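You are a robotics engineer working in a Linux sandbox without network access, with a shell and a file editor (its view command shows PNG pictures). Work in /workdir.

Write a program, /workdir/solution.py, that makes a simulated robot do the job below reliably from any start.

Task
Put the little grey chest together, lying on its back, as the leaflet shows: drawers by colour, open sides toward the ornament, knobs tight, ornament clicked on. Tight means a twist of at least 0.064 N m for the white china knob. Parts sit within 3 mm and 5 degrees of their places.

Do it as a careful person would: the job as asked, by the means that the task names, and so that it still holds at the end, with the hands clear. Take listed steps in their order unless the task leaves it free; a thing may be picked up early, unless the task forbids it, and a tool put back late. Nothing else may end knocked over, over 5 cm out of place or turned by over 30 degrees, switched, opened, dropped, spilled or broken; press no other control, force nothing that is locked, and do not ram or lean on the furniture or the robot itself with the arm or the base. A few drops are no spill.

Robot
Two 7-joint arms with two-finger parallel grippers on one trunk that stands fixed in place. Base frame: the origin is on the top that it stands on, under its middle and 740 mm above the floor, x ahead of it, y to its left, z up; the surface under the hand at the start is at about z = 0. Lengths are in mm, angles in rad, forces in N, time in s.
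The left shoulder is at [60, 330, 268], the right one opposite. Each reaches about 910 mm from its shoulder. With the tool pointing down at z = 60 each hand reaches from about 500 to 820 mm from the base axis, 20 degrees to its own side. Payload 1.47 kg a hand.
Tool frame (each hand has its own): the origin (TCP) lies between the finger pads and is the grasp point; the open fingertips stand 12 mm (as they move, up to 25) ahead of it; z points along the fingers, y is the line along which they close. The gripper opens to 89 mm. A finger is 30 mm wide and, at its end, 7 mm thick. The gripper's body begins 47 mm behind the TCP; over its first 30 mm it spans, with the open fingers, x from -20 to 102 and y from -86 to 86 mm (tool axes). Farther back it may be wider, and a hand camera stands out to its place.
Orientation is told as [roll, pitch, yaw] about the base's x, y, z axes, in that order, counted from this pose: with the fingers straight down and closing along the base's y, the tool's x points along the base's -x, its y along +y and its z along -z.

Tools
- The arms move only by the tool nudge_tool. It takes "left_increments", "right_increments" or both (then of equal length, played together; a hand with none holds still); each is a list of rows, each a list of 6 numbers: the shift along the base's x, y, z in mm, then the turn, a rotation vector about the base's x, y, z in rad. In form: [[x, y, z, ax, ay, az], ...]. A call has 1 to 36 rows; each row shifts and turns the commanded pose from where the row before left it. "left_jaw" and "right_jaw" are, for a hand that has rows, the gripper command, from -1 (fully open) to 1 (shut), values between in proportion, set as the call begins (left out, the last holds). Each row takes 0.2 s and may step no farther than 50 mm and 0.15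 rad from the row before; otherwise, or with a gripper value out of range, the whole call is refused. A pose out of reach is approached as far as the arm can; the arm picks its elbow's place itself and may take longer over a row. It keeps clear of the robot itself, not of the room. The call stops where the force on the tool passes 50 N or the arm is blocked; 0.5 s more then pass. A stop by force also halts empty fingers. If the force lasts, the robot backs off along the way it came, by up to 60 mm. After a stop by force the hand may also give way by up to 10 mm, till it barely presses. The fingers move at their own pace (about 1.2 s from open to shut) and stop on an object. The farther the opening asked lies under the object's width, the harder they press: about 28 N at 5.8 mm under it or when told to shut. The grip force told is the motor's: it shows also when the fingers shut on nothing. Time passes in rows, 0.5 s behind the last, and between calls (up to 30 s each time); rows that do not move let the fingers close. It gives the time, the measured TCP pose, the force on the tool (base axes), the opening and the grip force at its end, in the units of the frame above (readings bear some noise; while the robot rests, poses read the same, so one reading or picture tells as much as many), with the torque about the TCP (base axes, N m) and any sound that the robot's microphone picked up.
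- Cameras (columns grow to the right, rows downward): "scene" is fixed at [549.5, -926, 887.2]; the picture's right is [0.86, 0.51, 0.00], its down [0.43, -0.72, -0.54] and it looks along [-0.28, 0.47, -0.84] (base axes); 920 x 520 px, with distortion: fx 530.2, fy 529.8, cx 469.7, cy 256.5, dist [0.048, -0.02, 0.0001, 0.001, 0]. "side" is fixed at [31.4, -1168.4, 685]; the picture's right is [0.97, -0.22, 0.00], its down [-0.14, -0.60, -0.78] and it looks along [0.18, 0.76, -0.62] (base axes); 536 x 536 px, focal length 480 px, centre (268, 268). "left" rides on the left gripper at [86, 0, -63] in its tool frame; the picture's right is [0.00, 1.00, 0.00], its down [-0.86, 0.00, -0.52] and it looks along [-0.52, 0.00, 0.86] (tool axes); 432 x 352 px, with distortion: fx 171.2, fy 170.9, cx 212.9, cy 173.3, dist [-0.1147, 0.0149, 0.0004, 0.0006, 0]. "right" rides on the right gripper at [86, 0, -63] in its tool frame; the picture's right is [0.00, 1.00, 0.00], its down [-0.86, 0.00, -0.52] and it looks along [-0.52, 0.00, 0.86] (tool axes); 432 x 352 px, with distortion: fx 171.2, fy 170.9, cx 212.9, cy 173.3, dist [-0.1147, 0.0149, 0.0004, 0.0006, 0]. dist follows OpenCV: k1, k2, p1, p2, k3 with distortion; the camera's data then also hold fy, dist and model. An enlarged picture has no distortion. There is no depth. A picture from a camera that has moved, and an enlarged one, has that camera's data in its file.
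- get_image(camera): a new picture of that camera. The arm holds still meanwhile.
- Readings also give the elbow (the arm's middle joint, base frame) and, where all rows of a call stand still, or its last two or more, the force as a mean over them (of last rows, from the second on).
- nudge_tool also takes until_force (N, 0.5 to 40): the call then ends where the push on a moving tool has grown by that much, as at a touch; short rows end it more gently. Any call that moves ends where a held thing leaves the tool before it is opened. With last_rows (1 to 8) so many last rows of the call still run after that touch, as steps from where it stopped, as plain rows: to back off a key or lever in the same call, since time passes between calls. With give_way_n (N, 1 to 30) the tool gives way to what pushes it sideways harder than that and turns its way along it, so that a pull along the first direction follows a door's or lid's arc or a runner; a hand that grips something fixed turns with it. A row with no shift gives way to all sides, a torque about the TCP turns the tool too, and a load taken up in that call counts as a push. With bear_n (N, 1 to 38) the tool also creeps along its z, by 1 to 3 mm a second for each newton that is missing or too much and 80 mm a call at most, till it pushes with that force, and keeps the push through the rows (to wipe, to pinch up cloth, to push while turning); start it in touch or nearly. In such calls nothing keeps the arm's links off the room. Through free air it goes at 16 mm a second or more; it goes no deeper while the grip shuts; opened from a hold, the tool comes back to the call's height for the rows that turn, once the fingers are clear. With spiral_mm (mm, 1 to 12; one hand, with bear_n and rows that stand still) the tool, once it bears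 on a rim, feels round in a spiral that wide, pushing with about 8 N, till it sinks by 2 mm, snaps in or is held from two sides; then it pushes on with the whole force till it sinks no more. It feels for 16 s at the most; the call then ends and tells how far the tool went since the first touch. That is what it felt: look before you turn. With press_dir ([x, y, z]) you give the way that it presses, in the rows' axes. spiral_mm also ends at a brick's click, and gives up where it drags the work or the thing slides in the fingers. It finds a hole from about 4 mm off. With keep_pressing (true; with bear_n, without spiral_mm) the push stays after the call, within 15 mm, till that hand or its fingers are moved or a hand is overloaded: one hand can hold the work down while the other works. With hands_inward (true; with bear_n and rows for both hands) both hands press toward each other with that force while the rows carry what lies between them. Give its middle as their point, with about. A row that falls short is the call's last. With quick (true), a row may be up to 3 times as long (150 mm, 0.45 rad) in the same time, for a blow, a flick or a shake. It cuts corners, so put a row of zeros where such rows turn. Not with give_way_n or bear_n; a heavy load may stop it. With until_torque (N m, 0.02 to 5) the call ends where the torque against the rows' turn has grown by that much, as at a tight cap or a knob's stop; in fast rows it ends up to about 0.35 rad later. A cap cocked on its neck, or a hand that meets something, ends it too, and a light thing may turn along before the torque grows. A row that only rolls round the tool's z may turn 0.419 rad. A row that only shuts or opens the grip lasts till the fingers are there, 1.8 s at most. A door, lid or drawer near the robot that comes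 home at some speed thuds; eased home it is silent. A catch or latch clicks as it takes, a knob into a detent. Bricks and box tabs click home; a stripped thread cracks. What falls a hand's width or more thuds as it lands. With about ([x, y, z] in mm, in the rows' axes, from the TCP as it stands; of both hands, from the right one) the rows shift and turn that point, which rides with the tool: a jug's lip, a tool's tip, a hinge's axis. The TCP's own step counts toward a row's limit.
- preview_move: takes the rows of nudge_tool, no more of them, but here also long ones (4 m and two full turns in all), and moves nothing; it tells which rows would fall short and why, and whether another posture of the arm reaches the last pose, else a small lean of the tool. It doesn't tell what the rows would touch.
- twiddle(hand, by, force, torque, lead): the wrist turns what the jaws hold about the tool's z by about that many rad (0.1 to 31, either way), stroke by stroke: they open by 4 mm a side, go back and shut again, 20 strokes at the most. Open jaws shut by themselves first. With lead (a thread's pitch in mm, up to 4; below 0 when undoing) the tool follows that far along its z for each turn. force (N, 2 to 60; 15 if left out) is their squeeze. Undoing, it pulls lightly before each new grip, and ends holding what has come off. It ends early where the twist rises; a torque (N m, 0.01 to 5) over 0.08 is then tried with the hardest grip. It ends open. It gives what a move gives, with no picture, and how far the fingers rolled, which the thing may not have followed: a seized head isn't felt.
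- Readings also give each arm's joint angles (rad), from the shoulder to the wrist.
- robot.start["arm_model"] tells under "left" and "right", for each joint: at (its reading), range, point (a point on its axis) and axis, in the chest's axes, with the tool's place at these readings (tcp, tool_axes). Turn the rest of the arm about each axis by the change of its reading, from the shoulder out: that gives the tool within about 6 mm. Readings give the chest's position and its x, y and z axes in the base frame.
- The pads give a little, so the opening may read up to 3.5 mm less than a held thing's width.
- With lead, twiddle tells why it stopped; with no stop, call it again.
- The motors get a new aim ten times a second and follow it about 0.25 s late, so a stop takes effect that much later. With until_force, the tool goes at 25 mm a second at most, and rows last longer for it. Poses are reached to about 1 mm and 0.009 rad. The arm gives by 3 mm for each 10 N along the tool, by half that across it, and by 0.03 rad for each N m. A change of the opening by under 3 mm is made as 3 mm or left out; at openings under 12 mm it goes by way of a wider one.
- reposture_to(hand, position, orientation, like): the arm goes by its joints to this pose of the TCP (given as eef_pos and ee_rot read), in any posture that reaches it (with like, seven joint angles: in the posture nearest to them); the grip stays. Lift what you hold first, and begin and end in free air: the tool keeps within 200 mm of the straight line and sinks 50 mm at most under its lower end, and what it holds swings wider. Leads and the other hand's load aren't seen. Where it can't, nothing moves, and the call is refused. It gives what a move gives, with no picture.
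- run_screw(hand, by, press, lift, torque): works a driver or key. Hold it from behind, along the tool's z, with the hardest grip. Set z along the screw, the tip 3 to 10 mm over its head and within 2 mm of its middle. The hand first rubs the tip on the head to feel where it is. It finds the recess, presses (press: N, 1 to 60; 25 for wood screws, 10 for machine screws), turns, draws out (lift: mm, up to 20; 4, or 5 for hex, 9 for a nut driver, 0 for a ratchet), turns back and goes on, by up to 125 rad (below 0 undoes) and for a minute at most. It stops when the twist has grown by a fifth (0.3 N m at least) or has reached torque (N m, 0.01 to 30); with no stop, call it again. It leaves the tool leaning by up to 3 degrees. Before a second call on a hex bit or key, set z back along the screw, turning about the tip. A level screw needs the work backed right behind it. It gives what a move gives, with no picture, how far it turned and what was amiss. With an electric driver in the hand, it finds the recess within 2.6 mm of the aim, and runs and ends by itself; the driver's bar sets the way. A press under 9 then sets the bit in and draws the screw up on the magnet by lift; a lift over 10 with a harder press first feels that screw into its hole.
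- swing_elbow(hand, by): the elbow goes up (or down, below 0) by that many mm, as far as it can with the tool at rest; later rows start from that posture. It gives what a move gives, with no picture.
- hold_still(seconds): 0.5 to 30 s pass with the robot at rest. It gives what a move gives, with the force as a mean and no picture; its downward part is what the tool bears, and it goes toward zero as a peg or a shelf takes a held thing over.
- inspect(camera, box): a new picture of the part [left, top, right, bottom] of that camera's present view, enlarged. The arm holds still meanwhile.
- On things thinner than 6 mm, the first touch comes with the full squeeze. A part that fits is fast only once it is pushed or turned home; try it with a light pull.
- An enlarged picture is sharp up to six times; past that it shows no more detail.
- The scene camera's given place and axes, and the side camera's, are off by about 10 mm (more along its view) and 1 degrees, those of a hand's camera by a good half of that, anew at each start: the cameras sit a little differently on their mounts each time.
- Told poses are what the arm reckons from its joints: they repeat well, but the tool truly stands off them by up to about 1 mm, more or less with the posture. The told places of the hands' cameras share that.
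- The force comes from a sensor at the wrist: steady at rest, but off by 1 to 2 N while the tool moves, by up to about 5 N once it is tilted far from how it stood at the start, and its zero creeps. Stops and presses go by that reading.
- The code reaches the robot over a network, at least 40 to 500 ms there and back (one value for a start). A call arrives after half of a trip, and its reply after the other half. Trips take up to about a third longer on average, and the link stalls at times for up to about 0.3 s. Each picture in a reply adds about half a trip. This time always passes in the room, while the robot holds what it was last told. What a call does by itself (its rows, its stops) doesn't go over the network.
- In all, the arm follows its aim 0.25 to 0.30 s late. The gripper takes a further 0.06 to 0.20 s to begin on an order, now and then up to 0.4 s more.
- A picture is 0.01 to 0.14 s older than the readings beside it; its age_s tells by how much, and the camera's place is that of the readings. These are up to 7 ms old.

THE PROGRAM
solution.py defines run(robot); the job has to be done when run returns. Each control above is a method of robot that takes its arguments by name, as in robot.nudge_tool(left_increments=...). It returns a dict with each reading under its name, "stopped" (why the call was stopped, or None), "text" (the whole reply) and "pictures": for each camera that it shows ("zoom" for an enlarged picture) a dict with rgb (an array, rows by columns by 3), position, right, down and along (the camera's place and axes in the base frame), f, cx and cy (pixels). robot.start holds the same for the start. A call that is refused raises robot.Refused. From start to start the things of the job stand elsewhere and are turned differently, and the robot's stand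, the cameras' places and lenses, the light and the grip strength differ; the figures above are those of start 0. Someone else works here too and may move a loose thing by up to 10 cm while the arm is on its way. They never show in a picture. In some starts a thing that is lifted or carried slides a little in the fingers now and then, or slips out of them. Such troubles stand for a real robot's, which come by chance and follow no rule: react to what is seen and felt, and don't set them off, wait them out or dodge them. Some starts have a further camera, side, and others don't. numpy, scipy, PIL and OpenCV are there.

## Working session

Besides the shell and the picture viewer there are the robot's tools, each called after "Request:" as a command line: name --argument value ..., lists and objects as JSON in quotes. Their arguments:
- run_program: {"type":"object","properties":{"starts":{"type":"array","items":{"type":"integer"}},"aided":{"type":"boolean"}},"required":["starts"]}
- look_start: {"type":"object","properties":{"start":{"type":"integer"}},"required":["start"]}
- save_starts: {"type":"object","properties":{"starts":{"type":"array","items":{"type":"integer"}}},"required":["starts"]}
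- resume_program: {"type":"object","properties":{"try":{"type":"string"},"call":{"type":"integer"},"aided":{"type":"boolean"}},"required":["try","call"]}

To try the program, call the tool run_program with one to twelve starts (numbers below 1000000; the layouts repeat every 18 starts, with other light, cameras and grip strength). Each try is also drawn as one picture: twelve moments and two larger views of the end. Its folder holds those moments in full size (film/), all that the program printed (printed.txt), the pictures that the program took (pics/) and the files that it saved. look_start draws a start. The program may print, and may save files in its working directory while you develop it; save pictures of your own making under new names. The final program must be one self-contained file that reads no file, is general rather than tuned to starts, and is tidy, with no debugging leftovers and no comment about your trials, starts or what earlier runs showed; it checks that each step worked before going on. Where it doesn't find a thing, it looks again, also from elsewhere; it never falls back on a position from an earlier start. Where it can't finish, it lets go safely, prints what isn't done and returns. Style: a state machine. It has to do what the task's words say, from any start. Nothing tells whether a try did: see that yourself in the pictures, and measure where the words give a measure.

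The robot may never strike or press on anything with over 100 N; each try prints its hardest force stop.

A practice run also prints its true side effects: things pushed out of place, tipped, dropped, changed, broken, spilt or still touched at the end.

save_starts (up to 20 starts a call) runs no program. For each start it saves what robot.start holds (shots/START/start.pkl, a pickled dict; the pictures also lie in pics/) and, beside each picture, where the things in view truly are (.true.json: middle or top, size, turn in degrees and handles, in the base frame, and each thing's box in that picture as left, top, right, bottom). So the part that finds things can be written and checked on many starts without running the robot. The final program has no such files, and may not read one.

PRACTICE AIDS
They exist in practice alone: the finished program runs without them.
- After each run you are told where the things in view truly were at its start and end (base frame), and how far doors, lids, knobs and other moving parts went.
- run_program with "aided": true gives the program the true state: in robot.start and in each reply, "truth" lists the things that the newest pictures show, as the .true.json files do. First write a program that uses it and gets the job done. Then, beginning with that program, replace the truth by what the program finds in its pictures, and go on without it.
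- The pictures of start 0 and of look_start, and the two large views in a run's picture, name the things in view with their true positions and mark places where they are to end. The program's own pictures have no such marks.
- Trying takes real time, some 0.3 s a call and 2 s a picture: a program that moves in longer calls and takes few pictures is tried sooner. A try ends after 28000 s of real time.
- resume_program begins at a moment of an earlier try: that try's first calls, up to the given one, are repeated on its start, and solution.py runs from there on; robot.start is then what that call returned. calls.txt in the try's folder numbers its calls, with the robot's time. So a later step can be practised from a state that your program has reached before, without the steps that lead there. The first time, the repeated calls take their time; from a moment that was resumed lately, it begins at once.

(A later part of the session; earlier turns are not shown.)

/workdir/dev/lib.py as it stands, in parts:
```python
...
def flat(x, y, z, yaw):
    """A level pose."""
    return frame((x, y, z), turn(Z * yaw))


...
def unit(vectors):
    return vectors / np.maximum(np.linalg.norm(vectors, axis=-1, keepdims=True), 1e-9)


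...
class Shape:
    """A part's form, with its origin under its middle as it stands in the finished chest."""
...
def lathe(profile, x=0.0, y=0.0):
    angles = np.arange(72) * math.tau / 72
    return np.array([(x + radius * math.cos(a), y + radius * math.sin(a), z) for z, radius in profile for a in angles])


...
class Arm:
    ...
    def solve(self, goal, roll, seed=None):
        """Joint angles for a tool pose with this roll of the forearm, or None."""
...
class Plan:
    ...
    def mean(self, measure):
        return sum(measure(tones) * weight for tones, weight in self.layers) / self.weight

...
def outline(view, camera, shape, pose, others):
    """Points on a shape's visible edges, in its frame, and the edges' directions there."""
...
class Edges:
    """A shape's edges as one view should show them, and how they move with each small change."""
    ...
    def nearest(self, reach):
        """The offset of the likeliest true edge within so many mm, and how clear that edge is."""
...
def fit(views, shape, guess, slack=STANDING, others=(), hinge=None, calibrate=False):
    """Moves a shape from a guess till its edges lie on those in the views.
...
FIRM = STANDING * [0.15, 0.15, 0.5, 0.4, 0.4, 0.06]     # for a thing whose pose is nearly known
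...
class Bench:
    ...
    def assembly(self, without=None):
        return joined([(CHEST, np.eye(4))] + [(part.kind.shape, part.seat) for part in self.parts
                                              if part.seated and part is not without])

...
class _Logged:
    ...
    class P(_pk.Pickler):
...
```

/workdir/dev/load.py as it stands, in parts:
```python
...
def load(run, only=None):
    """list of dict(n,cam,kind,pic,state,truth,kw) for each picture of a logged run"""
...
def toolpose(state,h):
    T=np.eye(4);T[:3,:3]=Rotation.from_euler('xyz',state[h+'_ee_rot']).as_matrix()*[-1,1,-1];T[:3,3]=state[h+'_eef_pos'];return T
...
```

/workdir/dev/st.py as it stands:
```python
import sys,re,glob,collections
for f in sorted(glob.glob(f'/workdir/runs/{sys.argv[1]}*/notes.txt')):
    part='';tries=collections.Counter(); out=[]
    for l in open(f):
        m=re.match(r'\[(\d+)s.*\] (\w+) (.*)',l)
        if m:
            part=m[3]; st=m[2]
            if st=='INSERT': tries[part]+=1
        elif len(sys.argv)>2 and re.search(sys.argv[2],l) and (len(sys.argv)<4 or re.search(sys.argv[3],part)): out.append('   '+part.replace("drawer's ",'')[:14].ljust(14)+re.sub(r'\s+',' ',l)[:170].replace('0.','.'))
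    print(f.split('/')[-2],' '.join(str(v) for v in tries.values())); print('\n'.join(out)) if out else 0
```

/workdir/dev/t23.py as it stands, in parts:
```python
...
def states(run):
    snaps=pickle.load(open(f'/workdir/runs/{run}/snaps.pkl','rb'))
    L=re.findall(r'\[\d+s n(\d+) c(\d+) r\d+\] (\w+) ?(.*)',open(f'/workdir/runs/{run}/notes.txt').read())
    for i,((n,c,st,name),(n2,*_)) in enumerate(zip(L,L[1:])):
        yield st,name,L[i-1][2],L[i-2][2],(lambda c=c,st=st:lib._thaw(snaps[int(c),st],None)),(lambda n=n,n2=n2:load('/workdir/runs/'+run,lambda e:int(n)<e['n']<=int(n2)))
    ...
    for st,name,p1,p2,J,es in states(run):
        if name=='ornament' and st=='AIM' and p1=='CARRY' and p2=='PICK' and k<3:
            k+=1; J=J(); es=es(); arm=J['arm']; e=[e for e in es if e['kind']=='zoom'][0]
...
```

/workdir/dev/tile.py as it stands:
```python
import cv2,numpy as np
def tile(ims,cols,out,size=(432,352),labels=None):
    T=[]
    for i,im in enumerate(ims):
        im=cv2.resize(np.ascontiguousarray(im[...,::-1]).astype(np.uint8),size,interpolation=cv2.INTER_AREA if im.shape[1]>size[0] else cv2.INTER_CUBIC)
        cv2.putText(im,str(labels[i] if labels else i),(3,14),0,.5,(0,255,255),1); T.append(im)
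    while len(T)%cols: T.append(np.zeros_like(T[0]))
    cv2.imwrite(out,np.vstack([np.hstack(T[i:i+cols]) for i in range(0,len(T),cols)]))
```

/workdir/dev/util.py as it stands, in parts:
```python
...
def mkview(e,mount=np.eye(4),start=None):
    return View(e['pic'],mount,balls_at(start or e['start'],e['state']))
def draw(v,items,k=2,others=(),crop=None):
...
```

View /workdir/v/a.png

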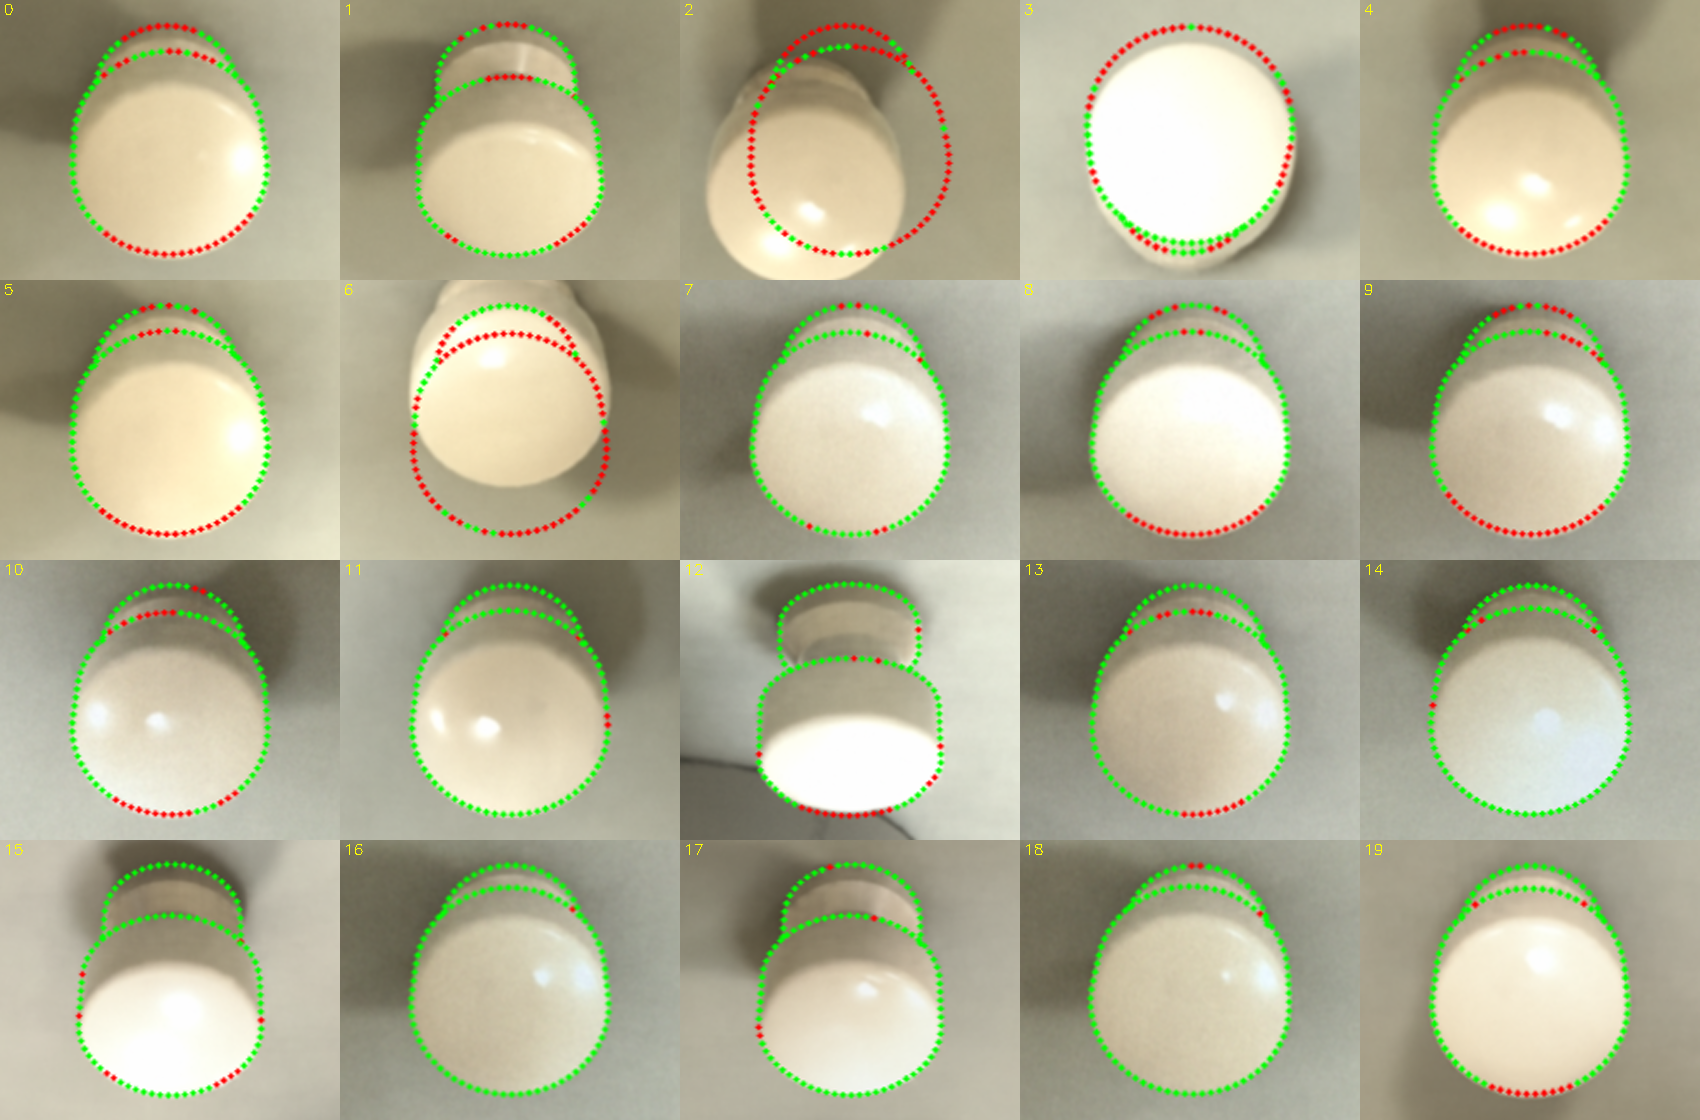

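```bash
cd /workdir && python dev/st.py 020 'first|down|aimed' 'divider' | cut -c1-130; python dev/st.py 020 mount; cd dev; cat > t25.py <<'E'
from t23 import *
ims=[]
S=list(states('020_start40'))
for (st,name,p1,p2,J,es),nx in zip(S,S[1:]):
    if st=='AIM' and name=='right short divider' and len(ims)<6:
        J=nx[4](); es=es(); arm=J['arm']; part=J['part']; z=[e for e in es if e['kind']=='zoom'][-2:]
        for e in z:
            T=toolpose(e['state'],arm.name); items=[(part.kind.shape,T@arm.held),(J['bench'].assembly(),J['bench'].chest)]
            ims.append(draw(mkview(e,arm.mount),items,1.5,others=items))
tile([ims[k] for k in (0,1,4,5)],2,'../v/a.png',(800,650))
E
python t25.py
```

```text
020_start37 3 1 1 2 1 1 1 1 1 1 1 1 1 1 1 56
   long divider   aimed [ .6 -. 2.3 -1.8 -2.5 4. ] [ . .1 -.3] [ . .01 -.01] 
   long divider   first True [ . -.4 -4.2 -1.8 -.5 3. ] [-.3 -.1 -.1] [ . .02 -.02] 
   long divider   down [ .2 -.1 -6.5 -1.8 -.5 4. ] [-.2 -.1 -.3] [ . .01 -.02] True 
   long divider   aimed [ .6 -.4 2.8 -1.6 -3. 3. ] [ .1 -.1 -.3] [ .02 .01 -.01] 
   long divider   first True [ .7 -.3 -4.6 -1.6 -3. 1. ] [-.1 -.3 .4] [ . .06 -.06] 
   long divider   down [ .3 -.3 -5. -1.6 -1. 1. ] [-.1 -.4 . ] [. .03 . ] True 
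   long divider   aimed [ .6 -.7 2. -1. -3.9 -8.1] [ .1 .1 -.3] [-.01 .03 . ] 
   long divider   first True [-.2 -.5 -4.2 -2. .1 -4.1] [-.7 .3 -.1] [.01 . .04] 
   long divider   down [ -.5 -.4 -48.2 -4. 3.1 -6.1] [-.4 .2 . ] [. .06 .04] False 
   right short di aimed [-.3 .2 2.6 1.2 -1.5 -3. ] [-.1 .1 . ] [-.02 . . ] 
   right short di first True [-.3 . -4.5 -.8 -1.5 -3. ] [.2 .5 . ] [.02 .02 .02] 
   right short di down [ -. . -48.5 1.2 -1.5 -3. ] [.2 .6 .1] [. .01 .02] False 
   left short div aimed [ . -.2 3.1 -.8 1.3 -3.2] [. .4 .1] [-.04 . .01] 
   left short div first True [-.1 -.5 -4.2 -2.8 1.3 -1.3] [.1 .7 .1] [. .02 .02] 
   left short div down [ .2 -.4 -48. -.8 1.3 -1.2] [.2 .7 .3] [-.02 -.01 .02] False 
020_start39 1 1 1 1 1 1 1 1 1 1 1 1 1 1 1 49
   long divider   aimed [-.2 .1 2.6 -2.1 1.7 -1. ] [ . -.1 -.6] [. . .] 
   long divider   first True [ .1 .7 -4.1 -2.1 3.7 -1. ] [ .1 -.2 -.3] [.03 .03 . ] 
   long divider   down [ .1 . -48. -2.1 1.7 -1. ] [ .2 -.3 -.3] [.06 .02 .02] False 
   right short di aimed [ . -.4 2.8 3.3 5.2 .4] [-.2 -.5 -.2] [ .07 -.01 . ] 
   right short di first True [ .1 -.2 -4.2 3.3 5.2 .4] [-.2 -.4 -.2] [ .06 -.03 . ] 
   right short di down [ -.4 .4 -48.5 3.3 5.2 .4] [ .1 .6 -.8] [ .15 -.02 .07] False 
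   left short div aimed [.2 .2 2.7 1.3 .6 5.3] [-.1 -.7 -.2] [ .12 -.01 . ] 
   left short div first True [ .1 .3 -3.4 1.3 -1.4 5.3] [ .1 -.4 -.1] [.06 .01 . ] 
   left short div down [ -.3 .5 -47.7 1.3 -1.4 5.3] [-.2 -.5 -.1] [ .11 -.03 -.01] False 
020_start40 2 6 1 1 1 1 1 2 1 1 1 1 1 1
   long divider   aimed [-.4 -.1 2.7 -1.1 1.3 3.3] [ .2 -.2 -.2] [.03 .03 .01] 
   long divider   first True [-.3 . -4.1 -1.1 2.3 2.3] [.5 . . ] [.01 .08 . ] 
   long divider   down [-.3 -.2 -5.1 -1.1 1.3 2.3] [-.1 .1 -.4] [-.01 .03 -.02] True 
   long divider   aimed [ .2 -.1 2.5 1. -2.4 -2.3] [.6 .2 . ] [-.04 .09 .01] 
   long divider   first True [ .5 .2 -4.4 1. -2.4 -2.3] [ .5 . -.2] [-.01 .07 .01] 
   long divider   down [ .5 .1 -48.6 1. -2.4 -2.3] [.4 .1 .3] [-.01 .06 .01] False 
   right short di aimed [-.4 .5 2.5 2.1 1.9 2.8] [.3 .4 .5] [-.05 .05 . ] 
   right short di first True [-.3 -.2 -4.1 2.1 1.9 2.8] [ .3 . -.2] [.01 .04 .01] 
   right short di down [ -1.2 -.2 -33.3 2. 5.9 2.8] [1.5 .4 .1] [ . -.07 -.03] True 
   right short di aimed [ .2 . 2. -3.2 -5.9 .1] [-.1 -.1 -.2] [ .01 -.01 .01] 
   right short di first False [-.2 -.6 -2.8 -3.2 -5.9 .1] [. .4 .5] [-.07 -.01 .01] 
   right short di aimed [-.1 -1. 2.7 -1.2 2.4 -1.3] [ . -.1 -.1] [ .01 -.01 .01] 
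   right short di first True [ .1 -1.1 -3.8 -1.2 2.4 .7] [ .3 .2 -.3] [-.03 .04 . ] 
   right short di down [ .5 -.8 -5.7 .8 2.4 -1.3] [ . -.3 -.1] [-.03 .08 -.02] True 
   right short di aimed [-.3 1. 2.6 -1.2 2.7 -.4] [.1 . . ] [.01 .02 . ] 
   right short di first False [-1. .7 -2.8 -1.2 4.7 1.6] [.5 . .4] [ .02 -.02 .01] 
   right short di aimed [-1.1 -.3 2.3 -1.1 -1.6 -4.7] [ .6 .2 -.2] [-.03 .08 .01] 
   right short di first False [-.5 -.5 -3.7 -1.1 -1.6 -4.7] [-.3 .4 . ] [-.05 .02 . ] 
   right short di aimed [ .9 -.4 2.7 .6 -.6 -4.7] [ .5 .3 -.2] [-.06 .08 .01] 
   right short di first True [ 1.2 -.1 -4.6 -1.4 -.7 -4.7] [ .3 1. -.1] [-.03 .02 -.02] 
   right short di down [ .6 -. -47.4 -3.4 .3 -4.6] [1.9 3.3 1.5] [-.04 -.04 -.05] False 
   left short div aimed [-.2 -.3 2.7 1.3 3.5 1. ] [ .8 .2 -.4] [-.02 .12 .01] 
   left short div first True [ .4 -.2 -3.9 -2.7 -4.5 -1. ] [ .1 -.3 -.5] [-.1 .07 -.02] 
   left short div down [ .1 . -46.6 -3.7 -2.5 .9] [ .6 .3 -.4] [-.04 .08 .02] False 
020_start48 1 1 2 1 1 1 1 1 1 1 1 1 1 1 1 9
   long divider   aimed [-.4 .9 3.3 2.7 1. 3.1] [ .4 .2 -.5] [-.03 .04 . ] 
   long divider   first True [ .4 .5 -4.9 2.7 -1. 3.1] [ .6 .5 -.1] [-.06 . -.01] 
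   long divider   down [ .2 .4 -48.3 2.7 -1. 3.1] [ .4 .2 -.2] [-.02 .04 . ] False 
   right short di aimed [.1 . 2.7 3.9 .8 2.2] [. .3 . ] [-.06 -.02 -.01] 
   right short di first True [-.3 .3 -3.6 3.9 -.2 -1.8] [-.1 -.5 1.6] [-.06 -.03 -.11] 
   right short di down [ . .5 -53.4 1.9 .8 .2] [ .2 -.7 1.4] [-.04 .04 -.23] False 
   left short div aimed [ .7 -.5 1.9 1.7 -1.1 4.9] [ . .3 -.5] [-.04 -.01 . ] 
   left short div first False [ 1. -.6 -2.8 .7 -1.1 2.9] [-.4 .6 .7] [-.02 -.01 -.01] 
   left short div aimed [-.2 .2 2.5 2.2 -.7 -4. ] [-.1 .4 -.2] [-.06 -.03 -.01] 
   left short div first True [-.1 .5 -3.9 1.2 -.7 -4. ] [.2 .6 . ] [-.09 .02 . ] 
   left short div down [ -.4 .2 -48.4 1.2 -.7 -4. ] [ . .1 -.3] [ . -.03 -.01] False 
020_start37 3 1 1 2 1 1 1 1 1 1 1 1 1 1 1 56
                  mount left 8 .86 [4.18 3.15 5.72] [ 4.2 -2.4 2.8] [29.16 202.81 -.11] 
                  mount right 6 .85 [ 2.84 3.27 -13.34] [ -7.8 -.9 -13.4] [288.49 203.32 -.1 ] 
020_start39 1 1 1 1 1 1 1 1 1 1 1 1 1 1 1 49
                  mount left 8 .86 [ 8.84 -1.73 -14.3 ] [3.2 4.7 1.7] [27.35 20.85 .01] 
                  mount right 6 .86 [ 1.04 5.3 -1.77] [-6.5 -.8 6.6] [269.06 20.94 -.1 ] 
020_start40 2 6 1 1 1 1 1 2 1 1 1 1 1 1
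                  mount right 9 .82 [-4.95 -.93 -9.99] [-5.1 2.6 .7] [ 322.89 -251.97 .04] 
                  mount left 6 .86 [7.14 3.77 3.6 ] [ 9.1 2.8 -3.4] [ 322.49 -251.36 -.01] 
020_start48 1 1 2 1 1 1 1 1 1 1 1 1 1 1 1 9
                  mount left 8 .83 [ 5.06 -4.24 -6.92] [ 2. -6.6 1.2] [348.4 101.61 -.06] 
                  mount right 6 .84 [ 4.21 -1.28 -6.01] [ -3.6 -16.8 9.6] [347.39 101.8 -.14] 
```

View /workdir/v/a.png

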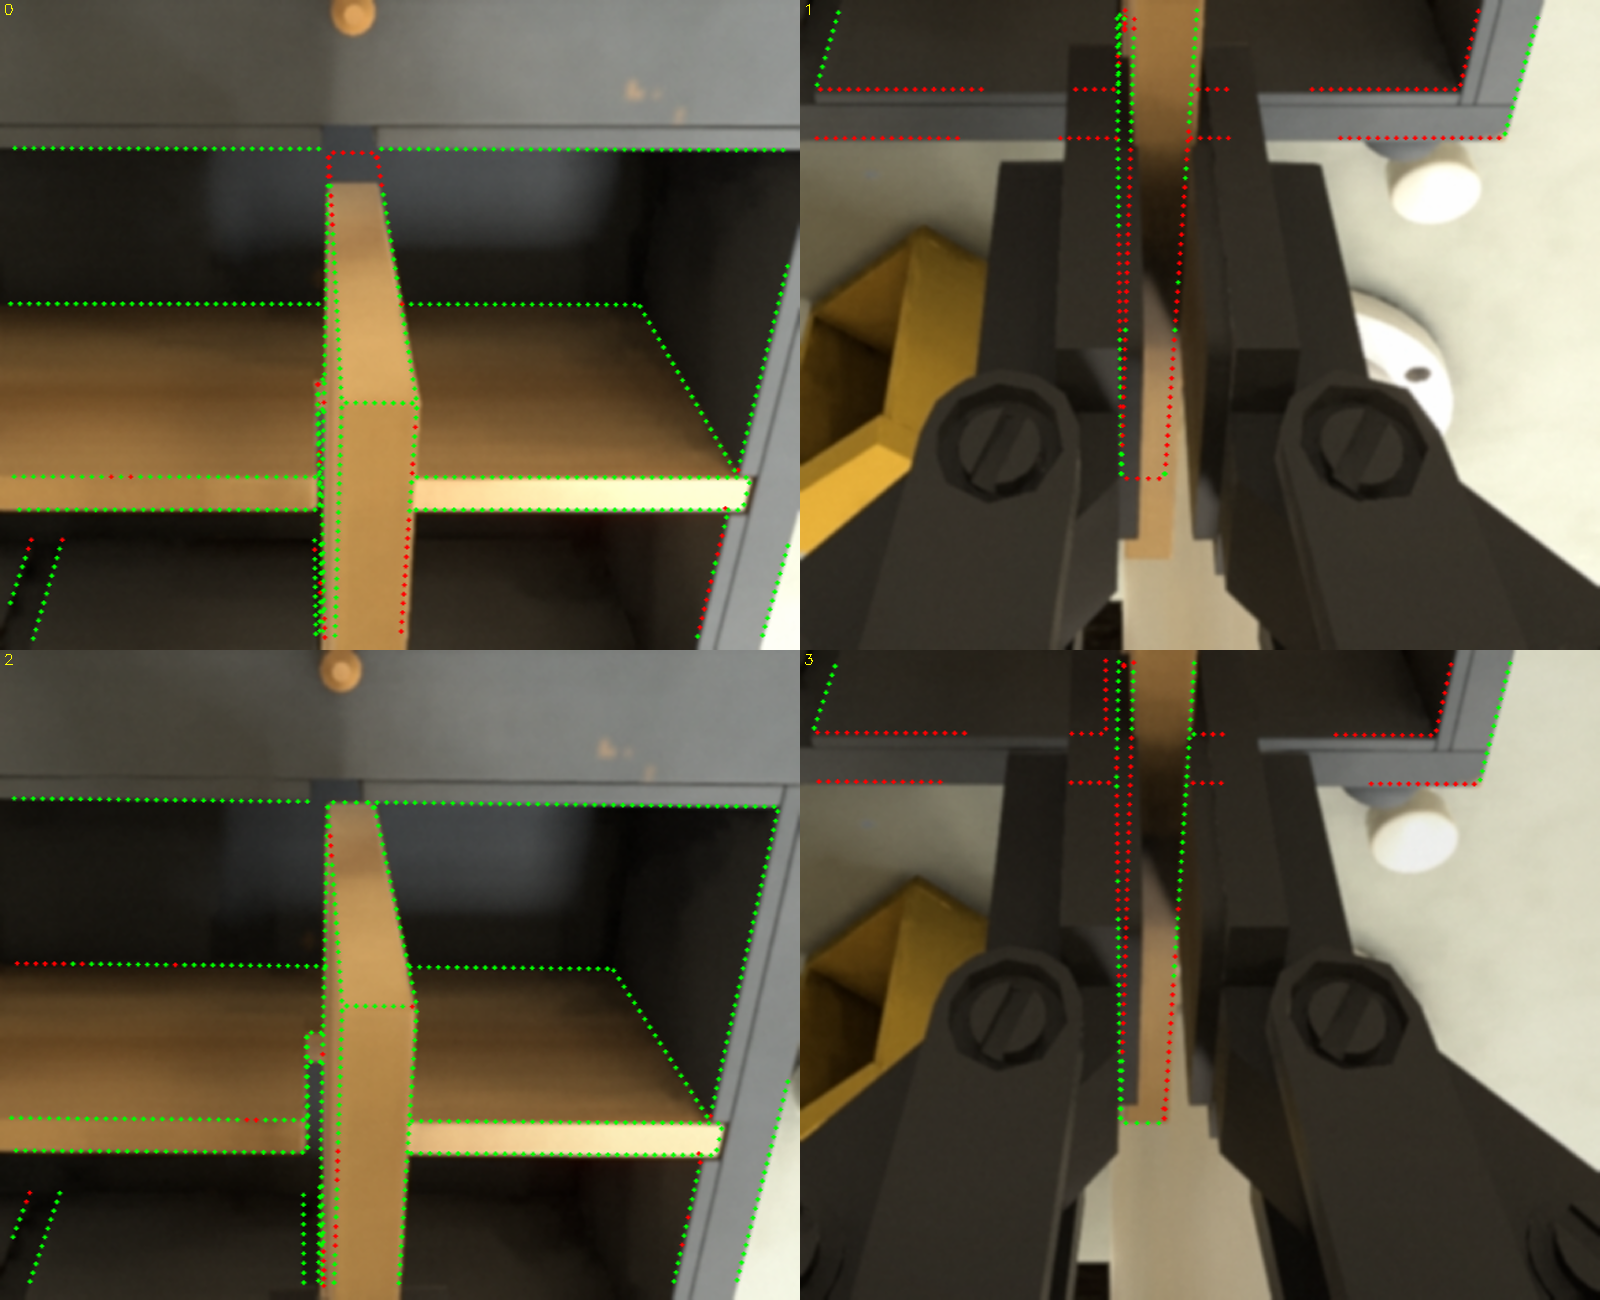

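```bash
cd /workdir/dev && cat > t26.py <<'E'
from t23 import *
G=[]
for run in ['020_start40','020_start48','020_start37','020_start39']:
    for st,name,p1,p2,J,es in states(run):
        if st=='AIM' and p1=='CARRY' and p2=='PICK' and (name!='ornament' or sum(g['run']==run[-2:] and g['name']==name for g in G)<2):
            J=J(); es=es(); arm=J['arm']; part=J['part']
            k=[i for i,e in enumerate(es) if e['kind']=='zoom'][0]; grp=[es[k-1]]+list(itertools.takewhile(lambda e:e['kind']=='zoom',es[k:]))
            T=toolpose(grp[0]['state'],arm.name)
            G.append(dict(run=run[-2:],name=name,index=J['bench'].parts.index(part),T=T,held=arm.held,mount=arm.mount,chest=J['bench'].chest,twin=J['errand'].twin,es=grp,first=es[0],truth=grp[0]['truth'],arm=arm.name))
pickle.dump(G,open('/tmp/aims.pkl','wb')); print(len(G)); print(G[1]['truth'])
E
python t26.py | cut -c1-1500; cat > t27.py <<'E'
from util import *
np.set_printoptions(suppress=True,linewidth=200,precision=2)
K=pickle.load(open('/tmp/K.pkl','rb'))
def knob(q):
    z0,r,zc,rc,zd,rd,rf,zf=q
    return Shape(boxes=[((-12,-12,0),(12,12,25))],rounds=[lathe([(z0,r),(zc-.3,r),(zd,rd),(25,4)]),lathe([(0,rf),(zf,rf)]),lathe([(zc,rc)])])
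q=np.array([13.3,11.85,22.3,11.8,23.9,10,9.45,4]); P=[]
for r,V,p,c in K: P.append(fit(V[1:],knob(q),flat(c[0],c[1],0,0),np.array([3,3,.3,.001,.001,.001])).pose)
for it in range(4):
    S=knob(q); A=[];b=[];W=[]
    for i,(r,V,p,c) in enumerate(K):
        v=V[1]; f=fit([v],S,P[i],np.array([1,1,.2,.001,.001,.001])); P[i]=f.pose
        E=Edges(v,v.pose,S,f.pose,(),f.pose); o,cl=E.nearest(.8); p,t=outline(v,v.pose,S,f.pose,()); rad=unit(p*[1,1,0]); R=np.hypot(p[:,0],p[:,1])
        dr=(E.by_pose[:,:3]*rad).sum(1); dz=E.by_pose[:,2]; z=p[:,2]
        crease=(abs(z-q[2])<.01); lo=abs(z-q[0])<.05; cyl=(z>q[0]-.05)&(z<q[2]-.25); dome=(z>q[2]-.25)&~crease; foot=z<6
        J=np.c_[dz*lo,dr*cyl,dz*crease,dr*crease,dz*dome,dr*dome,dr*foot,dz*foot*(z>1)]/E.scale[:,None]; y=o/E.scale; w=cl/(1+(y/.2)**2)
        N=E.by_pose[:,:2]/E.scale[:,None]; Pj=np.eye(len(y))-N@np.linalg.solve(N.T@(N*w[:,None])+1e-6*np.eye(2),(N*w[:,None]).T)
        A.append(Pj@J);b.append(Pj@y);W.append(w)
    A=np.vstack(A);b=np.concatenate(b);W=np.concatenate(W); d=np.linalg.solve(A.T@(A*W[:,None])+np.eye(8),A.T@(W*b)); q=q+d
    print(q,np.mean([fit([k[1][1]],knob(q),p,FIRM).support for k,p in zip(K,P)]))
tile([draw(k[1][1],[(knob(q),p)],1,crop=True) for k,p in list(zip(K,P))[:15]],5,'../v/a.png',(340,280))
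E
python t27.py
```

```text
65
[{'name': 'little grey chest', 'centre': [329.0, -251.0, 39.0], 'size': [222.0, 174.0, 78.0], 'yaw': -90.0, 'tilt': 0, 'foot_top_z': [0.0, 78.0]}, {'name': 'long divider', 'centre': [323.0, -251.0, 38.0], 'size': [191.0, 6.0, 66.0], 'yaw': -90.0, 'tilt': 0, 'foot_top_z': [5.0, 71.0]}, {'name': 'short divider', 'centre': [322.0, -283.0, 118.0], 'size': [111.0, 6.0, 66.0], 'yaw': 0.0, 'tilt': 3, 'foot_top_z': [82.0, 154.0]}, {'name': 'short divider', 'centre': [411.0, -543.0, 41.0], 'size': [111.0, 6.0, 66.0], 'yaw': -85.0, 'tilt': 0, 'foot_top_z': [8.0, 74.0]}, {'name': 'small pink drawer', 'centre': [431.0, -93.0, 40.0], 'size': [57.0, 49.0, 79.0], 'yaw': 88.0, 'tilt': 0, 'foot_top_z': [0.0, 79.0]}, {'name': 'small yellow drawer', 'centre': [113.0, -218.0, 40.0], 'size': [57.0, 49.0, 79.0], 'yaw': -45.0, 'tilt': 0, 'foot_top_z': [0.0, 79.0]}, {'name': 'small green drawer', 'centre': [208.0, -57.0, 40.0], 'size': [57.0, 49.0, 79.0], 'yaw': -102.0, 'tilt': 0, 'foot_top_z': [0.0, 79.0]}, {'name': 'small teal drawer', 'centre': [331.0, 43.0, 40.0], 'size': [57.0, 49.0, 79.0], 'yaw': 128.0, 'tilt': 0, 'foot_top_z': [0.0, 79.0]}, {'name': 'small blue drawer', 'centre': [109.0, -84.0, 40.0], 'size': [57.0, 49.0, 79.0], 'yaw': 71.0, 'tilt': 0, 'foot_top_z': [0.0, 79.0]}, {'name': 'small purple drawer', 'centre': [345.0, -40.0, 40.0], 'size': [57.0, 49.0, 79.0], 'yaw': -86.0, 'tilt': 0, 'foot_top_z': [0.0, 79.0]}, {'name': 'white china knob', 'centre': [185.0, -365.0, 13.0], 'size': [
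[13.47 11.89 22.16 11.82 23.75 10.19  9.39  4.02] 0.9464110428910023
[13.52 11.92 22.02 11.85 23.56 10.39  9.39  4.  ] 0.9460146965719975
[13.51 11.94 21.88 11.88 23.35 10.57  9.42  3.94] 0.943352814881773
[13.46 11.96 21.75 11.9  23.14 10.74  9.46  3.86] 0.9441758150951568
```

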